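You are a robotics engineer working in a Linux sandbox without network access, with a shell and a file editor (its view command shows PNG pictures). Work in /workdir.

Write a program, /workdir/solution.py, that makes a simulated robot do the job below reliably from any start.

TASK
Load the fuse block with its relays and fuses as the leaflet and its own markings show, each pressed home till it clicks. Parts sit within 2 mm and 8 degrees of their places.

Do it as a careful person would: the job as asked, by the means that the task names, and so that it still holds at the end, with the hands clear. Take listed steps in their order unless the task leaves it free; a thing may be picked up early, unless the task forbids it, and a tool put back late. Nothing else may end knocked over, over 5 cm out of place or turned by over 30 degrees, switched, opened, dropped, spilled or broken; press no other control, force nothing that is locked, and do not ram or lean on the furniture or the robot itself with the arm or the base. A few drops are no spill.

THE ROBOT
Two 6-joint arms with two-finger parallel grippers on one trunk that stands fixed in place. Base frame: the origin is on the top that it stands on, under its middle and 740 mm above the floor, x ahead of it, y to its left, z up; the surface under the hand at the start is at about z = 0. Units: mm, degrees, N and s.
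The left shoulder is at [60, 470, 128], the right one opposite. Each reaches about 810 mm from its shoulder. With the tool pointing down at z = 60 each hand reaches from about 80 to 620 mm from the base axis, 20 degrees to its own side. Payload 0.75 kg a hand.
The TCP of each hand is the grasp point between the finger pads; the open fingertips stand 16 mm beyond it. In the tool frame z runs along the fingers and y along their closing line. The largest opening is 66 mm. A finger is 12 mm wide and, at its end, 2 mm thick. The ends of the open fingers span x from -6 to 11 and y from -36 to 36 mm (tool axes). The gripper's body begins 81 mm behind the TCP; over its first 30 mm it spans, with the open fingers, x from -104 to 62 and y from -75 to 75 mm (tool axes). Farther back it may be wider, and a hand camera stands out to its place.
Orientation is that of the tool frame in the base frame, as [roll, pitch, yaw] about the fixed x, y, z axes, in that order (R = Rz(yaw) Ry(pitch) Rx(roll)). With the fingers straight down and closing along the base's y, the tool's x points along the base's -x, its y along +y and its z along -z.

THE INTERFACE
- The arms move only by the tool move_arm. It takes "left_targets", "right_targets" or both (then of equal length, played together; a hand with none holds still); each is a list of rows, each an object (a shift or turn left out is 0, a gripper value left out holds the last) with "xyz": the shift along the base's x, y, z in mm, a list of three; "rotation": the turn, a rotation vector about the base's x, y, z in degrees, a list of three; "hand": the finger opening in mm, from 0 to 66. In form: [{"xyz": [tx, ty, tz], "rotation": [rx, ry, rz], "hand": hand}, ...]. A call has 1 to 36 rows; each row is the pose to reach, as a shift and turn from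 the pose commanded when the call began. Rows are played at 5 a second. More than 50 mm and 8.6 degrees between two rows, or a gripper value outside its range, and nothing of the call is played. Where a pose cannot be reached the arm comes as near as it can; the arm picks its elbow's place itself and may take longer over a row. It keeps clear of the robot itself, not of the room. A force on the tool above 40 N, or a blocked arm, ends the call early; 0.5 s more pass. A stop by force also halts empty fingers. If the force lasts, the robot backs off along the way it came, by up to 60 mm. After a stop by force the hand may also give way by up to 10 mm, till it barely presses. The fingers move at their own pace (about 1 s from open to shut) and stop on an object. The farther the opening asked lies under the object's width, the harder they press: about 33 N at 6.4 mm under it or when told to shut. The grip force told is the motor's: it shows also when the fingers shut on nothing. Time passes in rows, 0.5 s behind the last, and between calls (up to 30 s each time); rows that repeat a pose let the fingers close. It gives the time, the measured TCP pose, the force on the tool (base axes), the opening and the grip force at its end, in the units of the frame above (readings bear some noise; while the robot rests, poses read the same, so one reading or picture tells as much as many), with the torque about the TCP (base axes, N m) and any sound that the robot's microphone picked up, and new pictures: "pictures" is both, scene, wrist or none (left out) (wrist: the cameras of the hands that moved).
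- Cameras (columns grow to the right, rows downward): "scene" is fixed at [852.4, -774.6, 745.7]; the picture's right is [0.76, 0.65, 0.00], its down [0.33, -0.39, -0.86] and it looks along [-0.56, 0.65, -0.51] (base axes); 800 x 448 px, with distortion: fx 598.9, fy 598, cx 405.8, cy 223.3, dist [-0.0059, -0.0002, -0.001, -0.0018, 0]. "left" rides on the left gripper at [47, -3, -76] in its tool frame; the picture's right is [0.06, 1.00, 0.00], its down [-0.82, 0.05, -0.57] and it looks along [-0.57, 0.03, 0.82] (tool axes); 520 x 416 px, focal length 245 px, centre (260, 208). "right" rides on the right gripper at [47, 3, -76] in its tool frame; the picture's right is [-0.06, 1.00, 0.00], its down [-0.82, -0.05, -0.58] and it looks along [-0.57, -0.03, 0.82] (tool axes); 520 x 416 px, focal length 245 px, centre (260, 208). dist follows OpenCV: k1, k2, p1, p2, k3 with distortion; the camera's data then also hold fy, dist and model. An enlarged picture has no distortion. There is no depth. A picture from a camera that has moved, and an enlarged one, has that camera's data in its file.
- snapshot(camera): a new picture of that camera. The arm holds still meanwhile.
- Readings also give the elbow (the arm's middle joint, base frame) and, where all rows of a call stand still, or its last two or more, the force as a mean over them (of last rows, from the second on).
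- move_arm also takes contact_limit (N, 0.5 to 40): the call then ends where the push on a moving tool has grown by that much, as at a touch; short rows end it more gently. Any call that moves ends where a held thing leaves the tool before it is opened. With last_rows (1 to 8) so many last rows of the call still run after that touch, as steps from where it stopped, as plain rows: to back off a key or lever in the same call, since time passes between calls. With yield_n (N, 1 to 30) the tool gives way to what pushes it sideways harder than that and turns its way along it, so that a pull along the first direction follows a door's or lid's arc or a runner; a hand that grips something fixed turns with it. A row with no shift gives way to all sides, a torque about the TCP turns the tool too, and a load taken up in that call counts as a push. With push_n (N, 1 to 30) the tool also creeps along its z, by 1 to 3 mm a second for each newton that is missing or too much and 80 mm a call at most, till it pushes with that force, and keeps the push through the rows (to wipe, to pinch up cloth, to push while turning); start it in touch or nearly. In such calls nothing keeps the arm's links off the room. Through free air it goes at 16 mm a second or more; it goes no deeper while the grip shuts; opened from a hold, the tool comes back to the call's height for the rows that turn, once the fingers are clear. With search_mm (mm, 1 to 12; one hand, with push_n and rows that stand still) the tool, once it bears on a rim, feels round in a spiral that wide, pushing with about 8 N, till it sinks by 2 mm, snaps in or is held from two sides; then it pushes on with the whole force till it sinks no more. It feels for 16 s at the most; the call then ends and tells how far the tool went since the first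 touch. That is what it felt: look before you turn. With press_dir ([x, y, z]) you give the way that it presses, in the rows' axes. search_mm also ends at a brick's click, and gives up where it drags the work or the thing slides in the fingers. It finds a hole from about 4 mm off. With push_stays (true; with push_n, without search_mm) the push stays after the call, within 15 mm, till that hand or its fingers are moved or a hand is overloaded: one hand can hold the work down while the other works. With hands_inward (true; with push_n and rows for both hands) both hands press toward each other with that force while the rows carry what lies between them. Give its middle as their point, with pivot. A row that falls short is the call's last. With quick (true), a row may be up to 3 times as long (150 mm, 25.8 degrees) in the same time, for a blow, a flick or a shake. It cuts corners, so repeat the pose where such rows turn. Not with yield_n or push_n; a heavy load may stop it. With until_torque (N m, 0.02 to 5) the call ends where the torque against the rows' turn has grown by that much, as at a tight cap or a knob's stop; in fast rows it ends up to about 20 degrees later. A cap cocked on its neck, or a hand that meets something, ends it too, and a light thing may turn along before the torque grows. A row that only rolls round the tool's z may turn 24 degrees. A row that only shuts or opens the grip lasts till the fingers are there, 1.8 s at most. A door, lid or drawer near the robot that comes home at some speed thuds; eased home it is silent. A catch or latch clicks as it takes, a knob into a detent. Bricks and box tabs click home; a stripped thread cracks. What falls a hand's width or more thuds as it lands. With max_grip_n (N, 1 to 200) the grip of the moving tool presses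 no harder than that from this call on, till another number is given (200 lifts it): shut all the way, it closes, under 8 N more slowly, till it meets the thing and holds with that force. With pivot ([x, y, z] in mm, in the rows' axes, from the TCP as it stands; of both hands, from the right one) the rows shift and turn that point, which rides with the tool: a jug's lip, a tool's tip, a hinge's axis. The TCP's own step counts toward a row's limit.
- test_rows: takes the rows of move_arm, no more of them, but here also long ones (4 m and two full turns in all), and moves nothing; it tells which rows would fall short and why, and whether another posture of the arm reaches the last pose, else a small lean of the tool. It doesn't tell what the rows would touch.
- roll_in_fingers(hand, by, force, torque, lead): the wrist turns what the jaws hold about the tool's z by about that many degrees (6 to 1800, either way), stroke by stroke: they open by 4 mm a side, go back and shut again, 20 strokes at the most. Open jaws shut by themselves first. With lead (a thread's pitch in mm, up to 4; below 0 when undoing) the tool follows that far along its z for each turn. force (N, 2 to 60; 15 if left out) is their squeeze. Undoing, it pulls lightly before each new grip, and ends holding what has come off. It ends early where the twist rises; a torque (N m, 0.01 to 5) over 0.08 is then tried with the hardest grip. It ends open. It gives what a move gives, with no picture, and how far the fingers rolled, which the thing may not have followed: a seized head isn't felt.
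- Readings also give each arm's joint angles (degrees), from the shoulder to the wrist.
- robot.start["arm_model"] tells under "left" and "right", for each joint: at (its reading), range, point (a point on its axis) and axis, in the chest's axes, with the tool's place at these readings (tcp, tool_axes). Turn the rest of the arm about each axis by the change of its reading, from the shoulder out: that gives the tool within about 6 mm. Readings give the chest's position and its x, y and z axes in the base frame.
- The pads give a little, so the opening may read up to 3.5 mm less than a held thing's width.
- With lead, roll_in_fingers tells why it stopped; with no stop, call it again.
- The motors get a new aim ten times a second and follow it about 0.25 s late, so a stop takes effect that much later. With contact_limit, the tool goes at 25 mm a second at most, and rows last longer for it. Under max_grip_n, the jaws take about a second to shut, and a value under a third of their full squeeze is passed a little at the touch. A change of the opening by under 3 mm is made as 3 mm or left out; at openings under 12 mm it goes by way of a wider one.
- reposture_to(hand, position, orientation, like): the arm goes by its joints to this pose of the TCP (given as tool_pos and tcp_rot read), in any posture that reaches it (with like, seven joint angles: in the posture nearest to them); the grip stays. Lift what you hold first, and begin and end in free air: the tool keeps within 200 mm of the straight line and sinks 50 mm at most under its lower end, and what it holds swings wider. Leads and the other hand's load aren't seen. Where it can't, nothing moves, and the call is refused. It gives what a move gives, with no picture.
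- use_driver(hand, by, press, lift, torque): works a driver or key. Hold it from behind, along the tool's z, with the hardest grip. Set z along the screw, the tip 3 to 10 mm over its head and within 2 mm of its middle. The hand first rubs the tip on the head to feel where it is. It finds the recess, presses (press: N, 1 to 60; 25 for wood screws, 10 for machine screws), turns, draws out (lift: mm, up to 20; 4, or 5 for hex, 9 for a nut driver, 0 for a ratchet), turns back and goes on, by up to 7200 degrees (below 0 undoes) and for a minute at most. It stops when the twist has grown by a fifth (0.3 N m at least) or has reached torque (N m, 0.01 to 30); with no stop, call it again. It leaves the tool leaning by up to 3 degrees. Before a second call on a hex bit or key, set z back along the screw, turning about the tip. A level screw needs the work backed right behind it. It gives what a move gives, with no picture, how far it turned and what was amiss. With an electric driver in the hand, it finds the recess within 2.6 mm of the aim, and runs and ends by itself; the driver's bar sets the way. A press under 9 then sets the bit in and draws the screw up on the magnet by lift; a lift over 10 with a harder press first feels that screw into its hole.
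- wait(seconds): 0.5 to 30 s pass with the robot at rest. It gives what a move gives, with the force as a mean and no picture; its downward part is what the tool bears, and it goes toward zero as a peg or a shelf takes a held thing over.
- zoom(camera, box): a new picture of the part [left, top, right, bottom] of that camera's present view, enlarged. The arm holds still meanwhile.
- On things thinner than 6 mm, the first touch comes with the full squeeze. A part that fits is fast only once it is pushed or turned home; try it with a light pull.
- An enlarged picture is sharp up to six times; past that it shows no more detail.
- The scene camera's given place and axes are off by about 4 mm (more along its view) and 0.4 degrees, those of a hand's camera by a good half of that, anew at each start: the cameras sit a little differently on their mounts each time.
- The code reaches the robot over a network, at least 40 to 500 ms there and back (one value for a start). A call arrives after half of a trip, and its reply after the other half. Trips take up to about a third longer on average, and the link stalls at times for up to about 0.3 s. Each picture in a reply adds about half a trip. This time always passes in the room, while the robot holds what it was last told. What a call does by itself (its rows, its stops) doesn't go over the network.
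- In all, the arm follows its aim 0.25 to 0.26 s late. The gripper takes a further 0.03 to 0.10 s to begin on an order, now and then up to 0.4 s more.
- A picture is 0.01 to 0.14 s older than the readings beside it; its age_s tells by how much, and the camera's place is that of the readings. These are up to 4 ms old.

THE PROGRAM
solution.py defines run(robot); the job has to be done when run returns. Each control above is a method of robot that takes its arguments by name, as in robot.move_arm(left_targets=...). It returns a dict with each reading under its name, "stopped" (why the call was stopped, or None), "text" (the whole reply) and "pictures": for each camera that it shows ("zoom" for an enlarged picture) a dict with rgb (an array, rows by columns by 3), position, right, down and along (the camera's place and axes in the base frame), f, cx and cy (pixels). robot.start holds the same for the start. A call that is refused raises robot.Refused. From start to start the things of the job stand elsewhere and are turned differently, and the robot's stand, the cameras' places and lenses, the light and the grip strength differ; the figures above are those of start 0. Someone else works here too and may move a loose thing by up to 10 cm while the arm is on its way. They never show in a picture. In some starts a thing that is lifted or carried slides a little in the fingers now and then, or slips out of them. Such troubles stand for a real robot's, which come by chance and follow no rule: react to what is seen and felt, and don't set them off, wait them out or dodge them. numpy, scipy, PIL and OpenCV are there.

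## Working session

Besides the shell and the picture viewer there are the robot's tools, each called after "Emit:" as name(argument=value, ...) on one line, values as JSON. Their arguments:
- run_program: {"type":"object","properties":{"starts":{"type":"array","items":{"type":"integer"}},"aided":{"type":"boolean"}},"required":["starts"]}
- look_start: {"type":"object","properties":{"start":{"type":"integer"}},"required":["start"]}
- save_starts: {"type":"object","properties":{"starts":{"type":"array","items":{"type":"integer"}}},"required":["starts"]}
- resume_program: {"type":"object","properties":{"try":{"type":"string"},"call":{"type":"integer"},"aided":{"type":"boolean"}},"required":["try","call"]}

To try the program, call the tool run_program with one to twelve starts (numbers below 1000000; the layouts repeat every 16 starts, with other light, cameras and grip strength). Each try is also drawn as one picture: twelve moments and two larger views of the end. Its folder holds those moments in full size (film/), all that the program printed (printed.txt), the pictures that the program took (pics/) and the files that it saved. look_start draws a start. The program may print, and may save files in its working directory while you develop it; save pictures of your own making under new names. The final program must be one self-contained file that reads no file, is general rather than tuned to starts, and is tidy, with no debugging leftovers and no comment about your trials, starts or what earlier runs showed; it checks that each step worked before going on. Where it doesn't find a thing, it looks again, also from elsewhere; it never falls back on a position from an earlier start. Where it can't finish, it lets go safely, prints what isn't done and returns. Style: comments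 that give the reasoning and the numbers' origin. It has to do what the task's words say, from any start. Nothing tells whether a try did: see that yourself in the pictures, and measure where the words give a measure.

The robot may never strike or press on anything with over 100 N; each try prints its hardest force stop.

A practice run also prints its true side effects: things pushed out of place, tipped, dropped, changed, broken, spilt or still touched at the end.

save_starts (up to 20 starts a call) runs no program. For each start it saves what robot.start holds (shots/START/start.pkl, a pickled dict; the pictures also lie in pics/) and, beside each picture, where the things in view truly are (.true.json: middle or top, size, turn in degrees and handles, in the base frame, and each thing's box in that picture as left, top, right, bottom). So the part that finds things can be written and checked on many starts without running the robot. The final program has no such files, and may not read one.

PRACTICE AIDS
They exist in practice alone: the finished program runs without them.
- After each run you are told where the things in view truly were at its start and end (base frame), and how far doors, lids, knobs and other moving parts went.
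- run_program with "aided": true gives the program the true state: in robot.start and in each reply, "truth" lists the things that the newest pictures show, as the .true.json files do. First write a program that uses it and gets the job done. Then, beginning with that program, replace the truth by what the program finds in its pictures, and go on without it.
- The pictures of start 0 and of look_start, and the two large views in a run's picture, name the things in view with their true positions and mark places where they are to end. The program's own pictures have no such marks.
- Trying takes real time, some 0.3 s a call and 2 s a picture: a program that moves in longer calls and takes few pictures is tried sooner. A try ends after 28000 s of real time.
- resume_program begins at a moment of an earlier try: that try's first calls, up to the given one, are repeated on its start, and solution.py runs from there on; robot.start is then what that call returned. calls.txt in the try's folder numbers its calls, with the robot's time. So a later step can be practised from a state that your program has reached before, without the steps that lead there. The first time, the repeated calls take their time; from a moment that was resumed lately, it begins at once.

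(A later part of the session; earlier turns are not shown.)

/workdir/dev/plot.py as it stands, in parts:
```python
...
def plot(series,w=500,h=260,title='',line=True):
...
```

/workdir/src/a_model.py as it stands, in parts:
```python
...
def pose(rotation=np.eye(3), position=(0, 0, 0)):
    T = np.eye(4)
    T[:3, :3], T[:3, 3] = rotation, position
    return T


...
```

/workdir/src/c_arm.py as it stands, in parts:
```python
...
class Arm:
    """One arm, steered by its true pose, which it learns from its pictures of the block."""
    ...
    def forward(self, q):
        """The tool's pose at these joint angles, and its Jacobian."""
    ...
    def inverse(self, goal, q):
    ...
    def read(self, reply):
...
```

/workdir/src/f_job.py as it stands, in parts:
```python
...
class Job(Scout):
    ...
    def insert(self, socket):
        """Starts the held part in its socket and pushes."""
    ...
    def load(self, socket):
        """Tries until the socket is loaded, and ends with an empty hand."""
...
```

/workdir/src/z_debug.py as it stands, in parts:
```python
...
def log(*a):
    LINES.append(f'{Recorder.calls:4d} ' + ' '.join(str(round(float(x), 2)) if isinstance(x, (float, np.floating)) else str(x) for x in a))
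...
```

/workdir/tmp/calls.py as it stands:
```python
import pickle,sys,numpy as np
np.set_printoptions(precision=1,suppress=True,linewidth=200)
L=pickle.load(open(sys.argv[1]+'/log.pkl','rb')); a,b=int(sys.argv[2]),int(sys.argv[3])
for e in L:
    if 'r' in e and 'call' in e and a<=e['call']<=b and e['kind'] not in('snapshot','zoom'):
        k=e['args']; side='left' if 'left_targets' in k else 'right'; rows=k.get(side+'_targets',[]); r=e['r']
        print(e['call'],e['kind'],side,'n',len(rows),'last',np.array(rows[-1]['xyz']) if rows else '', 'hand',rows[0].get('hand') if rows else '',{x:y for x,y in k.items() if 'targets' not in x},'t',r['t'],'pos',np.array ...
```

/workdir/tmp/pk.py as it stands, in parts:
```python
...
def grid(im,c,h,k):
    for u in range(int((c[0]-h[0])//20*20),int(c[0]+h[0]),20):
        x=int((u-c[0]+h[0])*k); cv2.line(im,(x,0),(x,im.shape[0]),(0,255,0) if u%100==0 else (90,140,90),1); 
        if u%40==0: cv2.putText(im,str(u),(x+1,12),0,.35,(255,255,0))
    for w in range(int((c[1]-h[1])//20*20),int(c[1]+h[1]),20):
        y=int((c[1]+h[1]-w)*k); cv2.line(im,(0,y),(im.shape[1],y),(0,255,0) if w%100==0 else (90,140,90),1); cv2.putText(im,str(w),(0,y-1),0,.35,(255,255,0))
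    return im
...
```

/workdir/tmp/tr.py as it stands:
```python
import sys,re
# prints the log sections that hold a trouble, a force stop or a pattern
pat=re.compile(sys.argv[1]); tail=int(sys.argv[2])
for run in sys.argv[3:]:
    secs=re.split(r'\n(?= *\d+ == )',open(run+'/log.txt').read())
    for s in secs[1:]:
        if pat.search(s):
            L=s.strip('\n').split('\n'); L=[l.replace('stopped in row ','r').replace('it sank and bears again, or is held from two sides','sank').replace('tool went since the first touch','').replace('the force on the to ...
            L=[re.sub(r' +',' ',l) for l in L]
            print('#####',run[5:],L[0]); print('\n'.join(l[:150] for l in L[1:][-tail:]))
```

View /workdir/runs/017_start21/film.png

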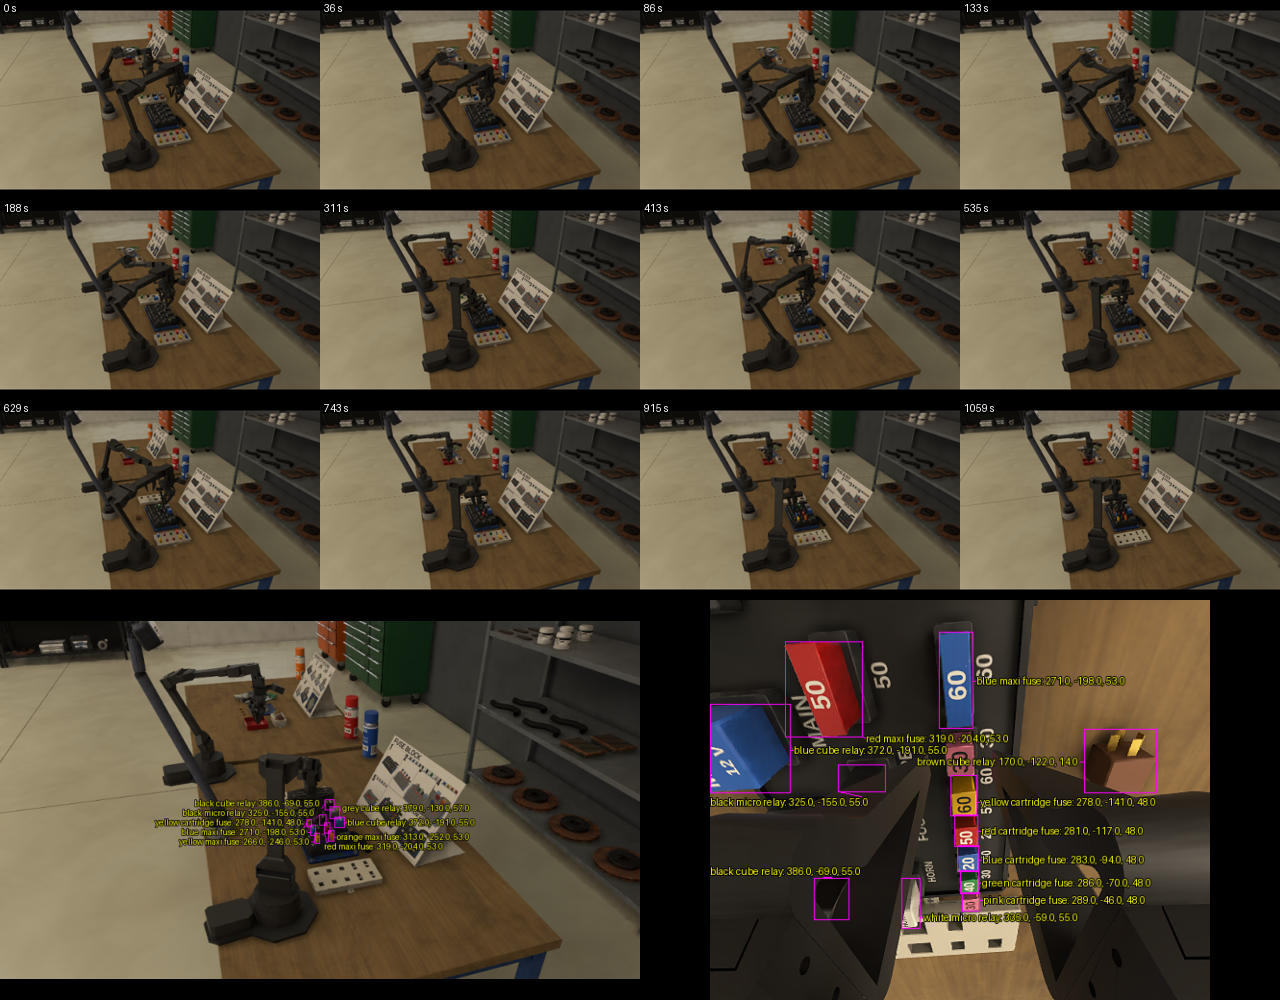

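Emit:
run_program(starts=[21])

```text
start 21: the program ran to its end; ended at 846 s after 657 calls; force stops 0; side effects: none; picture: runs/018_start21/film.png
truly, at the start (base frame, mm): black cube relay middle [378.0, 118.0, 22.0], turned -97.0 degrees; grey cube relay middle [428.0, 112.0, 22.0], turned -97.0 degrees; blue cube relay middle [372.0, 64.0, 22.0], turned -97.0 degrees; brown cube relay middle [422.0, 59.0, 22.0], turned -97.0 degrees; white micro relay middle [323.0, 70.0, 22.0], turned -97.0 degrees; green micro relay middle [279.0, 130.0, 22.0], turned -97.0 degrees; black micro relay middle [329.0, 124.0, 22.0], turned -97.0 degrees; red maxi fuse middle [336.0, -380.0, 20.0], turned -97.0 degrees; orange maxi fuse middle [375.0, -385.0, 20.0], turned -97.0 degrees; yellow maxi fuse middle [329.0, -434.0, 20.0], turned -97.0 degrees; blue maxi fuse middle [369.0, -439.0, 20.0], turned -97.0 degrees; pink cartridge fuse middle [256.0, -371.0, 24.0], turned -97.0 degrees; green cartridge fuse middle [296.0, -376.0, 24.0], turned -97.0 degrees; blue cartridge fuse middle [217.0, -367.0, 24.0], turned -97.0 degrees; red cartridge fuse middle [290.0, -429.0, 24.0], turned -97.0 degrees; yellow cartridge fuse middle [210.0, -420.0, 24.0], turned -97.0 degrees
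truly, at the end (base frame, mm): black cube relay middle [386.0, -68.0, 55.0], turned -96.0 degrees; grey cube relay middle [379.0, -130.0, 55.0], turned -97.0 degrees; blue cube relay middle [372.0, -191.0, 55.0], turned -97.0 degrees; brown cube relay middle [364.0, -253.0, 55.0], turned -97.0 degrees; white micro relay middle [336.0, -59.0, 55.0], turned -96.0 degrees; green micro relay middle [330.0, -107.0, 57.0], turned -96.0 degrees; black micro relay middle [325.0, -154.0, 55.0], turned -97.0 degrees; red maxi fuse middle [319.0, -204.0, 53.0], turned -97.0 degrees; orange maxi fuse middle [313.0, -252.0, 53.0], turned -97.0 degrees; yellow maxi fuse middle [266.0, -246.0, 53.0], turned -97.0 degrees; blue maxi fuse middle [271.0, -198.0, 53.0], turned -97.0 degrees; pink cartridge fuse middle [289.0, -46.0, 48.0], turned -97.0 degrees; green cartridge fuse middle [286.0, -69.0, 48.0], turned -97.0 degrees; blue cartridge fuse middle [283.0, -93.0, 48.0], turned -97.0 degrees; red cartridge fuse middle [281.0, -117.0, 48.0], turned -97.0 degrees; yellow cartridge fuse middle [278.0, -141.0, 48.0], turned -97.0 degrees
grey cube relay PUMP: it does not stand in its socket
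```

```bash
cd /workdir && python tmp/tr.py 'TROUBLE|FOG' 70 runs/018_start21; grep result runs/018_start21/log.txt runs/017_start0/log.txt | cut -c1-120
```

```text
##### 018_start21  42 == grey cube relay PUMP left lean 40.0 goal [-31. 50. 73.3 0. 0. 0. ]
 45 part 0.93 [-278.5 70.12 39.58] [-0.11 0.6 0.16]
 45 grip miss [ 1.28 2.37 36.75]
 47 part 0.93 [-278.85 70.22 39.49] [-0.02 0.69 0.2 ]
 47 grip miss [ 0.03 0.44 23.9 ]
 49 part 0.93 [-278.7 70.17 39.88] [-0.09 0.83 0.17]
 49 grip miss [-0.18 0.53 -0.21]
 54 no deck 0
 55 held 0.93 [0.2 3.44 2.28] [-0.05 0.96 0.02] SLID
 55 hover [ 0.97 3.9 48.54] [ 0.56 0.82 -0.18]
 57 deck 4 [-0.75 0. -0.05] [ 0.01 -0.02 -0.11]
 58 held 0.93 [-0.57 0.02 -3.25] [-0.05 -2.62 -0.16] SLID
 58 hover [ 2.17 -3.85 12.6 ] [-0.32 -2.49 -0.43]
 60 deck 4 [-0.18 -0.1 -0.21] [-0. 0.01 -0.01]
 61 held 0.93 [ 0.26 0.03 -0.09] [ 0. -0.06 -0.02] 
 61 hover [0.66 0.34 3. ] [ 0.08 -0.35 -0.12]
 62 ! r1 (left): sank [reset] ['the left : [-2.5, 1.6, -7.2]'] [0.82 2.51 8.2 ] 26.8
 64 deck 4 [ 0.6 0.23 -0.02] [ 0.02 -0.02 -0.08]
 65 held 0.92 [0.17 0.05 0.75] [-0.43 4.3 -0.29] SLID
 65 no click, tips [-0.87 -0.15 -4.57]
 66 press 12 [-6.31 -3.75 10.3 ] [-35.02 46.69 77.2 ]
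 67 press 22 [-7.47 -5. 17. ] [-35.06 47. 76.34]
 68 press 27 [-7.59 -4. 32.4 ] [-34.74 47.19 75.12]
 69 press 30 [-5.4 -2.94 31.3 ] [-34.65 47.14 75.03]
 70 press 30 [-5.02 -2.7 30. ] [-34.65 47.15 74.91]
 74 deck 6 [-0.08 0. 0.14] [-0. -0.11 0.02]
 75 part 0 [-121.33 43.08 117.85] [74.28 80.6 64.22]
 75 TROUBLE it does not stand in its socket
 77 SEARCH grey cube relay PUMP [-35.42 46.12 95.13]
 85 move miss [ 0.32 -0.17 -5.25] [-0.09 -0.31 -0.41 0.25 0.16 0.03] [1 1 0 1 1 1]
 88 spots [(0.2944975197315216, array([-32.56, 48.98, 50. ])), (0.2590402364730835, array([-98.28, 44.69, 50. ])), (0.25370025634765625, array([30.29,
 90 read at [-32.56 48.98 50. ] 0.92 [-29.26 50.43 77.58] [-0.87 3.82 0.18]
##### 018_start21  226 == green micro relay FOG left lean 24.0 goal [-48. -1. 73.3 0. 0. 0. ]
 230 part 0.97 [-279.14 -78.97 39.22] [0.35 0.21 0.07]
 230 grip miss [ 0.87 3.48 37.35]
 232 part 0.96 [-279.32 -79.08 38.85] [0.22 0.24 0.08]
 232 grip miss [ 0.57 1. 25.7 ]
 234 part 0.96 [-279.2 -79.09 39.12] [0.3 0.22 0.04]
 234 grip miss [ 0.67 -0.81 -0.02]
 239 no deck 0
 240 held 0.95 [-0.44 2.32 0.66] [ 0.17 0.42 -0.27] 
 240 hover [-3.16 1.68 42.6 ] [ 0.19 0.64 -0.42]
 242 deck 12 [0.29 0.15 0.01] [ 0.05 -0.25 0.09]
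 243 held 0.95 [ 0.03 0. -0. ] [ 0. -0.05 -0.01] 
 243 hover [ 0.99 -1.07 18.16] [ 0.1 -0.38 -0.09]
 245 deck 9 [ 0.15 -0.03 -0.2 ] [-0.05 0.12 -0.03]
 246 held 0.95 [-0.13 -0.02 0.08] [-0.05 0.07 -0.03] 
 246 hover [ 0.15 -0.52 0.71] [-0.45 -0.02 -0.01]
 247 ! r1 (left): sank [reset] ['the left : [0.1, -1.1, -2.6]'] [-0.32 -1.55 -7.5 ] 14.3
 249 deck 8 [-0.12 -0.1 0.09] [-0.09 0. -0.13]
 250 held 0.95 [0.67 0.08 0.37] [-0.19 3.09 0.07] SLID
 250 no click, tips [ 0.93 0.09 -6.27]
 251 press 12 [-6.63 -1.88 19.5 ] [-48.39 -3.14 75.28]
 252 press 22 [-6.32 -3.66 23.8 ] [-48.57 -3.24 75.15]
 253 press 27 [-4.79 -2.97 27.3 ] [-48.48 -3.42 74.57]
 254 press 30 [-4.83 -2.58 29.9 ] [-48.49 -3.53 74.09]
 255 press 30 [-6.76 -3.3 30.9 ] [-48.6 -3.49 73.4 ]
 259 deck 17 [-0.08 0.26 0.12] [ 0.06 -0.01 0.07]
 260 part 0.96 [-45.54 -0.12 75.33] [-1.31 2.64 0.16]
 260 result green micro relay FOG clicked False proud 2.03
 264 deck 12 [ 0.17 -0.08 -0.17] [ 0.02 0.01 -0.03]
 266 deck 12 [-0.12 -0.01 0.24] [-0.04 0.01 0.03]
 267 press 12 [ 0.91 0.81 10.3 ] [-50.92 -0.15 93.66]
 268 press 22 [-4.74 -2.56 20.1 ] [-48.2 2.28 92.87]
 269 press 27 [-6.42 -2.76 29.7 ] [-46.49 3.97 92.44]
 270 press 30 [-2.23 -0.76 32.4 ] [-45.82 4.63 92.34]
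 271 press 30 [-2.06 -1.35 31.6 ] [-45.84 4.66 92.35]
 275 deck 16 [-0.11 -0.03 -0.03] [ 0.02 0.06 -0.05]
 276 part 0.96 [-45.73 0.54 75.16] [-2.42 2.4 0.33]
 276 result green micro relay FOG clicked False proud 1.86
 280 deck 15 [ 0.46 0.46 -0.44] [-0.07 0.08 -0. ]
 282 deck 12 [-0.11 -0.06 0.19] [ 0.04 -0. -0.01]
 283 press 12 [0.21 0.83 9.1 ] [-52.41 0.58 92.28]
 284 press 22 [-4.3 -2.01 20.4 ] [-49.26 3.39 91.93]
 285 press 27 [-3.92 -2.67 24.9 ] [-48.01 4.62 91.47]
 286 press 30 [ 0.03 -0.3 30.3 ] [-47.65 4.52 90.83]
 287 press 30 [-1.68 -2.01 31.3 ] [-47.69 4.56 90.82]
 291 deck 13 [ 0.13 -0.17 -0.21] [ 0.07 -0.17 0.14]
 292 part 0.96 [-46.55 -0.73 75.42] [-0.48 1.36 0.48]
 292 result green micro relay FOG clicked False proud 2.12
runs/018_start21/log.txt:  96   result grey cube relay PUMP clicked False proud 4.31
runs/018_start21/log.txt: 110   result grey cube relay PUMP clicked True proud 0.72
runs/018_start21/log.txt: 144   result blue cube relay MAIN clicked True proud -1.46
runs/018_start21/log.txt: 176   result brown cube relay START clicked True proud 1.11
runs/018_start21/log.txt: 224   result black cube relay FAN clicked True proud -0.68
runs/018_start21/log.txt: 260   result green micro relay FOG clicked False proud 2.03
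runs/018_start21/log.txt: 276   result green micro relay FOG clicked False proud 1.86
runs/018_start21/log.txt: 292   result green micro relay FOG clicked False proud 2.12
runs/018_start21/log.txt: 327   result white micro relay HORN clicked True proud -0.97
runs/018_start21/log.txt: 367   result black micro relay WIPE clicked True proud -0.89
runs/018_start21/log.txt: 394   result red maxi fuse 50 clicked True proud -0.17
runs/018_start21/log.txt: 422   result blue maxi fuse 60 clicked True proud 0.22
runs/018_start21/log.txt: 450   result orange maxi fuse 40 clicked True proud -0.49
runs/018_start21/log.txt: 478   result yellow maxi fuse 20 clicked True proud -0.46
runs/018_start21/log.txt: 506   result pink cartridge fuse 30 clicked True proud 0.28
runs/018_start21/log.txt: 534   result green cartridge fuse 40 clicked True proud -0.56
runs/018_start21/log.txt: 562   result blue cartridge fuse 20 clicked True proud -0.06
runs/018_start21/log.txt: 590   result red cartridge fuse 50 clicked True proud 0.14
runs/018_start21/log.txt: 627   result yellow cartridge fuse 60 clicked True proud -0.0
runs/018_start21/log.txt: 655   result pink cartridge fuse 30 clicked True proud 0.27
runs/017_start0/log.txt:  72   result brown cube relay START clicked True proud 0.71
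runs/017_start0/log.txt: 105   result blue cube relay MAIN clicked True proud -0.68
runs/017_start0/log.txt: 148   result grey cube relay PUMP clicked True proud 1.31
runs/017_start0/log.txt: 176   result black cube relay FAN clicked True proud -0.35
runs/017_start0/log.txt: 209   result black micro relay WIPE clicked True proud -0.5
runs/017_start0/log.txt: 242   result green micro relay FOG clicked True proud -0.45
runs/017_start0/log.txt: 270   result white micro relay HORN clicked True proud -0.84
runs/017_start0/log.txt: 305   result red maxi fuse 50 clicked True proud -0.22
runs/017_start0/log.txt: 333   result blue maxi fuse 60 clicked True proud -0.02
runs/017_start0/log.txt: 380   result orange maxi fuse 40 clicked True proud -0.25
runs/017_start0/log.txt: 408   result yellow maxi fuse 20 clicked True proud -0.06
runs/017_start0/log.txt: 436   result pink cartridge fuse 30 clicked True proud -0.11
runs/017_start0/log.txt: 464   result green cartridge fuse 40 clicked True proud -0.41
runs/017_start0/log.txt: 492   result blue cartridge fuse 20 clicked True proud 0.04
runs/017_start0/log.txt: 520   result red cartridge fuse 50 clicked True proud 0.23
runs/017_start0/log.txt: 548   result yellow cartridge fuse 60 clicked True proud -0.23
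runs/017_start0/log.txt: 576   result pink cartridge fuse 30 clicked True proud -0.1
```

```bash
cd /workdir && cat tmp/stiff.py; echo ------; cat dev/exp_push.py; echo -----; ls runs; python tmp/calls.py runs/018_start21 246 292 | cut -c1-260
```

```text
import pickle,sys,numpy as np,glob
exec(''.join(open(f).read() for f in sorted(glob.glob('src/[a-c]_*.py'))))
np.set_printoptions(precision=2,suppress=True,linewidth=200)
def data(run):
    L=pickle.load(open(run+'/log.pkl','rb'))
    class R: start=L[0]['r']
    out=[]
    for side in('left','right'):
        arm=Arm(R,side); cmd=arm.forward(arm.q)[0]; known=False
        for e in L:
            if e['kind']!='move_arm' or side+'_targets' not in e['args']: continue
            row=e['args'][side+'_targets'][-1]; r=e['r']; arm.read(r)
            cmd=pose(Rot.from_rotvec(row.get('rotation',[0,0,0]),degrees=True).as_matrix()@cmd[:3,:3],cmd[:3,3]+row.get('xyz',[0,0,0]))
            if r['stopped']:
                cmd=arm.forward(arm.q)[0]; known=True; continue
            if 'push_n' in e['args'] or 'out of reach' in r['text']: known=False
            if known:
                aim=arm.inverse(cmd,arm.q); J=arm.forward(arm.q)[1]
                F=np.r_[np.array(r[side+'_ft_force'])/1000,r[side+'_moment']]
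                out.append((side,e['call'],aim-arm.q,-J.T@F,F))
    return out
D=data(sys.argv[1])

sys.path.insert(0,'dev'); from plot import plot,grid
ims=[]
for j in range(6):
    S=[]; ti=''
    for side in('left','right'):
        d=np.array([x[2] for x in D if x[0]==side]); t=np.array([x[3] for x in D if x[0]==side])
        S.append((np.degrees(d[:,j]),t[:,j])); ti+=f' {side} K={np.polyfit(d[:,j],t[:,j],1)[0]:.0f}'
    ims.append(plot(S,title=str(j)+ti,line=False,h=320))
grid(ims,3,'tmp/a.png')
------

def run(robot):
    import pickle
    L=pickle.load(open('/workdir/runs/010_start4/log.pkl','rb'))
    class R: start=L[0]['r']
    arm=Arm(R,'left'); arm.robot=robot
    r=robot.wait(seconds=.5); arm.read(r); arm.aim=arm.q.copy(); q0=arm.q.copy(); T0=arm.forward(q0)[0]
    def go(tag,rows,**k):
        r=robot.move_arm(left_targets=rows,**k); arm.read(r)
        note=[l for l in r['text'].split('\n') if not l.startswith(('left_', 'right_', 'chest', 't:')) and 'joints allow' not in l]
        print(tag,r['t'],'F',np.array(r['left_ft_force']),'M',np.array(r['left_moment']),'d',(arm.forward(arm.q)[0]-T0)[:3,3],np.degrees(to_twist(arm.forward(arm.q)[0]@inv(T0))[3:]),note)
        return arm.clicked
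    for f in (10,20,25,30,30):
        if go(f'yield {f}',[{}]*10,push_n=f,yield_n=1,press_dir=[0,0,-1]): break
    go('limit',[{'xyz':[0,0,-3]}],contact_limit=.5)
    go('still',[{}]*2)
-----
002_start1
003_start14
004_start14
005_start4
005_start5
006_start2
007_start0
007_start7
008_start4
009_start4
009_start7
010_start4
011_start4
012_start4
013_start0
013_start10
013_start2
013_start5
013_start7
013_start8
014_start7
015_start0
015_start5
016_start16
016_start17
016_start19
016_start21
016_start22
016_start23
016_start26
016_start27
016_start28
016_start29
016_start30
016_start31
017_start0
017_start21
018_start21
247 move_arm left n 1 last [0. 0. 0.] hand None {'push_n': 20, 'press_dir': [0, 0, -1], 'search_mm': 3} t 352.6 pos [ 331.2 -108.9   68.4] F [-1.5  0.5 -7.5] gap 14.3 stopped in row 1 (left hand): it sank and bears again, or is []
248 reposture_to right n 0 last  hand  {'hand': 'left', 'position': [331.199820642179, -108.89968713355738, 68.39994904367244], 'like': [61.42513314084836, 53.36256827896811, 0.0, 37.60430247501251, 11.815812008000897, 71.06387991134609, -37.26640995416518], '
251 move_arm left n 10 last [0. 0. 0.] hand None {'push_n': 12, 'yield_n': 1, 'press_dir': [0, 0, -1]} t 356.6 pos [ 331.5 -108.6   68.2] F [-1.1  6.8 19.5] gap 14.3  []
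252 move_arm left n 10 last [0. 0. 0.] hand None {'push_n': 22, 'yield_n': 1, 'press_dir': [0, 0, -1]} t 359.2 pos [ 331.2 -108.4   68. ] F [-2.9  6.7 23.8] gap 14.3  []
253 move_arm left n 10 last [0. 0. 0.] hand None {'push_n': 27, 'yield_n': 1, 'press_dir': [0, 0, -1]} t 361.9 pos [ 330.7 -108.5   67.4] F [-2.4  5.1 27.3] gap 14.3  []
254 move_arm left n 10 last [0. 0. 0.] hand None {'push_n': 30, 'yield_n': 1, 'press_dir': [0, 0, -1]} t 364.5 pos [ 330.4 -108.5   66.9] F [-2.   5.1 29.9] gap 14.3  []
255 move_arm left n 10 last [0. 0. 0.] hand None {'push_n': 30, 'yield_n': 1, 'press_dir': [0, 0, -1]} t 367.1 pos [ 330.4 -108.4   66.2] F [-2.5  7.1 30.9] gap 14.3  []
256 reposture_to right n 0 last  hand  {'hand': 'left', 'position': [330.3999103292834, -108.39964082235889, 66.20006624221047], 'like': [61.22118078959142, 50.1424401283496, 0.0, 44.82912859667016, 13.254699110313016, 64.75802150444838, -38.822955008242396], 
257 move_arm left n 3 last [0. 0. 0.] hand 30.5 {} t 369.5 pos [ 330.1 -108.2   61.7] F [0.  0.5 2.2] gap 30.4  []
258 move_arm left n 5 last [ 4.  -2.  58.2] hand None {} t 371.1 pos [ 331.9 -108.4   84.5] F [ 0.6 -0.9 -1.6] gap 30.4  []
261 move_arm left n 3 last [ 3.1  4.5 28.1] hand None {} t 372.9 pos [ 335.8 -105.7  114.6] F [-0.1 -0.8 -1.6] gap 30.4  []
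262 move_arm left n 3 last [0. 0. 0.] hand 0.0 {} t 374.5 pos [ 337.  -104.8  115.1] F [-0.9 -1.3 -2.9] gap 0.0  []
263 move_arm left n 5 last [ -5.9  -2.1 -53.3] hand None {} t 376.1 pos [ 332.5 -105.6   94.9] F [ 0.8 -0.6  2. ] gap 0.0  []
265 move_arm left n 3 last [ 3.4  0.6 30. ] hand None {} t 377.6 pos [ 333.  -105.5   94. ] F [ 3.4 -6.5 -0.6] gap 0.0  []
267 move_arm left n 10 last [0. 0. 0.] hand None {'push_n': 12, 'yield_n': 1, 'press_dir': [0, 0, -1]} t 380.5 pos [ 333.6 -106.7   86. ] F [ 0.7 -1.  10.3] gap 0.0  []
268 move_arm left n 10 last [0. 0. 0.] hand None {'push_n': 22, 'yield_n': 1, 'press_dir': [0, 0, -1]} t 383.1 pos [ 335.  -110.    85.1] F [-2.   5.  20.1] gap 0.0  []
269 move_arm left n 10 last [0. 0. 0.] hand None {'push_n': 27, 'yield_n': 1, 'press_dir': [0, 0, -1]} t 385.8 pos [ 336.1 -112.1   84.6] F [-2.   6.7 29.7] gap 0.0  []
270 move_arm left n 10 last [0. 0. 0.] hand None {'push_n': 30, 'yield_n': 1, 'press_dir': [0, 0, -1]} t 388.4 pos [ 336.5 -112.9   84.4] F [-0.5  2.3 32.4] gap 0.0  []
271 move_arm left n 10 last [0. 0. 0.] hand None {'push_n': 30, 'yield_n': 1, 'press_dir': [0, 0, -1]} t 391.0 pos [ 336.5 -112.9   84.4] F [-1.1  2.2 31.6] gap 0.0  []
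272 reposture_to right n 0 last  hand  {'hand': 'left', 'position': [336.4998748547599, -112.89992310992915, 84.39998296661616], 'like': [60.46705767840064, 45.642562922399755, 0.0, 51.77599529414021, 16.35239399208753, 56.1888785328268, -41.906282438403686], 
273 move_arm left n 5 last [ 3.5 -1.2 61.1] hand None {} t 393.6 pos [ 338.  -113.2  105.6] F [ 0.2 -0.7 -1.3] gap 0.0  []
274 move_arm left n 3 last [0. 0. 0.] hand 30.5 {} t 395.2 pos [ 338.9 -112.2  106.5] F [ 1.4 -2.1 -2.4] gap 29.9  []
277 move_arm left n 3 last [-10.    7.3   1.4] hand None {} t 396.9 pos [ 331.2 -105.1  111.9] F [ 4.1 -6.7  0.4] gap 29.9  []
278 move_arm left n 3 last [0. 0. 0.] hand 0.0 {} t 398.5 pos [ 330.2 -105.7  112.2] F [ 0.9 -2.1 -0.7] gap 0.0  []
279 move_arm left n 5 last [  1.8   1.  -49.1] hand None {} t 400.2 pos [ 329.6 -105.3   92.8] F [0.1 0.  0.9] gap 0.0  []
281 move_arm left n 3 last [ 1.4  0.6 28.2] hand None {} t 401.6 pos [ 330.8 -104.6   91.2] F [ 3.3 -7.3  0.1] gap 0.0  []
283 move_arm left n 10 last [0. 0. 0.] hand None {'push_n': 12, 'yield_n': 1, 'press_dir': [0, 0, -1]} t 404.5 pos [ 331.9 -106.    84.8] F [ 0.8 -0.3  9.1] gap 0.0  []
284 move_arm left n 10 last [0. 0. 0.] hand None {'push_n': 22, 'yield_n': 1, 'press_dir': [0, 0, -1]} t 407.2 pos [ 333.4 -110.    84.3] F [-1.5  4.5 20.4] gap 0.0  []
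285 move_arm left n 10 last [0. 0. 0.] hand None {'push_n': 27, 'yield_n': 1, 'press_dir': [0, 0, -1]} t 409.8 pos [ 334.  -111.7   83.8] F [-2.2  4.2 24.9] gap 0.0  []
286 move_arm left n 10 last [0. 0. 0.] hand None {'push_n': 30, 'yield_n': 1, 'press_dir': [0, 0, -1]} t 412.4 pos [ 333.4 -112.3   83.1] F [-0.3  0.  30.3] gap 0.0  []
287 move_arm left n 10 last [0. 0. 0.] hand None {'push_n': 30, 'yield_n': 1, 'press_dir': [0, 0, -1]} t 415.1 pos [ 333.4 -112.3   83.1] F [-1.8  1.9 31.3] gap 0.0  []
288 reposture_to right n 0 last  hand  {'hand': 'left', 'position': [333.400188288371, -112.29961718742574, 83.10002505757096], 'like': [60.56676964594526, 40.036324305689156, 0.0, 65.2875727772734, 21.53718503116438, 40.91709348337809, -47.947525983596606], '
289 move_arm left n 5 last [ 3.2 -1.3 60.3] hand None {} t 417.6 pos [ 334.1 -111.7  103.9] F [ 0.  -0.1 -1.6] gap 0.0  []
290 move_arm left n 3 last [0. 0. 0.] hand 30.5 {} t 419.2 pos [ 334.4 -111.9  105.9] F [ 2.  -2.6 -1.7] gap 29.9  []
```

```bash
cd /workdir && cat > tmp/stiff2.py <<'EOF'
import pickle,sys,numpy as np,glob
exec(''.join(open(f).read() for f in sorted(glob.glob('src/[a-c]_*.py'))))
np.set_printoptions(precision=2,suppress=True,linewidth=200)
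def data(run):
    L=pickle.load(open(run+'/log.pkl','rb'))
    class R: start=L[0]['r']
    out=[]
    for side in('left','right'):
        arm=Arm(R,side); cmd=None
        for e in L:
            if 'args' not in e: continue
            k=e['args']; r=e['r']
            if e['kind']=='reposture_to' and k['hand']==side:
                cmd=pose(Rot.from_euler('xyz',k['orientation'],degrees=True).as_matrix(),k['position']); continue
            if e['kind']!='move_arm': continue
            if r['stopped'] or 'push_n' in k or 'out of reach' in r['text']: cmd=None
            if side+'_targets' not in k or cmd is None: continue
            row=k[side+'_targets'][-1]; arm.read(r)
            cmd=pose(Rot.from_rotvec(row.get('rotation',[0,0,0]),degrees=True).as_matrix()@cmd[:3,:3],cmd[:3,3]+row.get('xyz',[0,0,0]))
            aim=arm.inverse(cmd,arm.q); J=arm.forward(arm.q)[1]; J=J*np.array([1e-3]*3+[1]*3)[:,None]
            F=np.r_[r[side+'_ft_force'],r[side+'_moment']]
            out.append((side,e['call'],aim-arm.q,-J.T@F,F))
    return out
if __name__=='__main__':
  sys.path.insert(0,'dev'); from plot import plot,grid
  for run in sys.argv[1:]:
    D=data(run); ims=[]
    for side in('left','right'):
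        d=np.array([x[2] for x in D if x[0]==side]); t=np.array([x[3] for x in D if x[0]==side])
        print(run,side,len(d),np.array([np.polyfit(d[:,j],t[:,j],1)[0] for j in range(6)]),np.array([np.corrcoef(d[:,j],t[:,j])[0,1] for j in range(6)]))
  for j in range(6):
    S=[(np.degrees([x[2][j] for x in D if x[0]==side]),np.array([x[3][j] for x in D if x[0]==side])) for side in('left','right')]
    ims.append(plot(S,title=str(j),line=False,h=320))
  grid(ims,3,'tmp/a.png')
EOF
python tmp/stiff2.py runs/016_start16 runs/016_start19 runs/017_start0 runs/018_start21
```

```text
runs/016_start16 left 131 [ 15.94  19.79  58.01   9.48 -17.96   0.4 ] [ 0.21  0.48  0.65  0.23 -0.19  0.09]
runs/016_start16 right 96 [ 15.41  25.89  87.66  11.37 -11.23  -0.13] [ 0.22  0.65  0.83  0.29 -0.14 -0.02]
runs/016_start19 left 136 [ 14.79  27.76  56.77  -1.33 -14.12  -0.04] [ 0.2   0.41  0.54 -0.04 -0.14 -0.01]
runs/016_start19 right 99 [ 3.3  26.45 45.33  2.53 28.7   0.71] [0.07 0.76 0.53 0.07 0.35 0.14]
runs/017_start0 left 152 [  5.14  18.86  56.92   8.48 -14.03   0.23] [ 0.07  0.56  0.71  0.2  -0.19  0.05]
runs/017_start0 right 106 [23.05 24.28 79.53 18.89 -1.01  0.53] [ 0.33  0.66  0.82  0.32 -0.01  0.11]
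runs/018_start21 left 82 [ -4.06  24.11  52.33  -1.97 -26.09   0.09] [-0.03  0.53  0.53 -0.07 -0.2   0.02]
runs/018_start21 right 205 [ 17.6   20.42  66.26   0.14 -17.05   0.61] [ 0.23  0.39  0.72  0.   -0.19  0.12]
```

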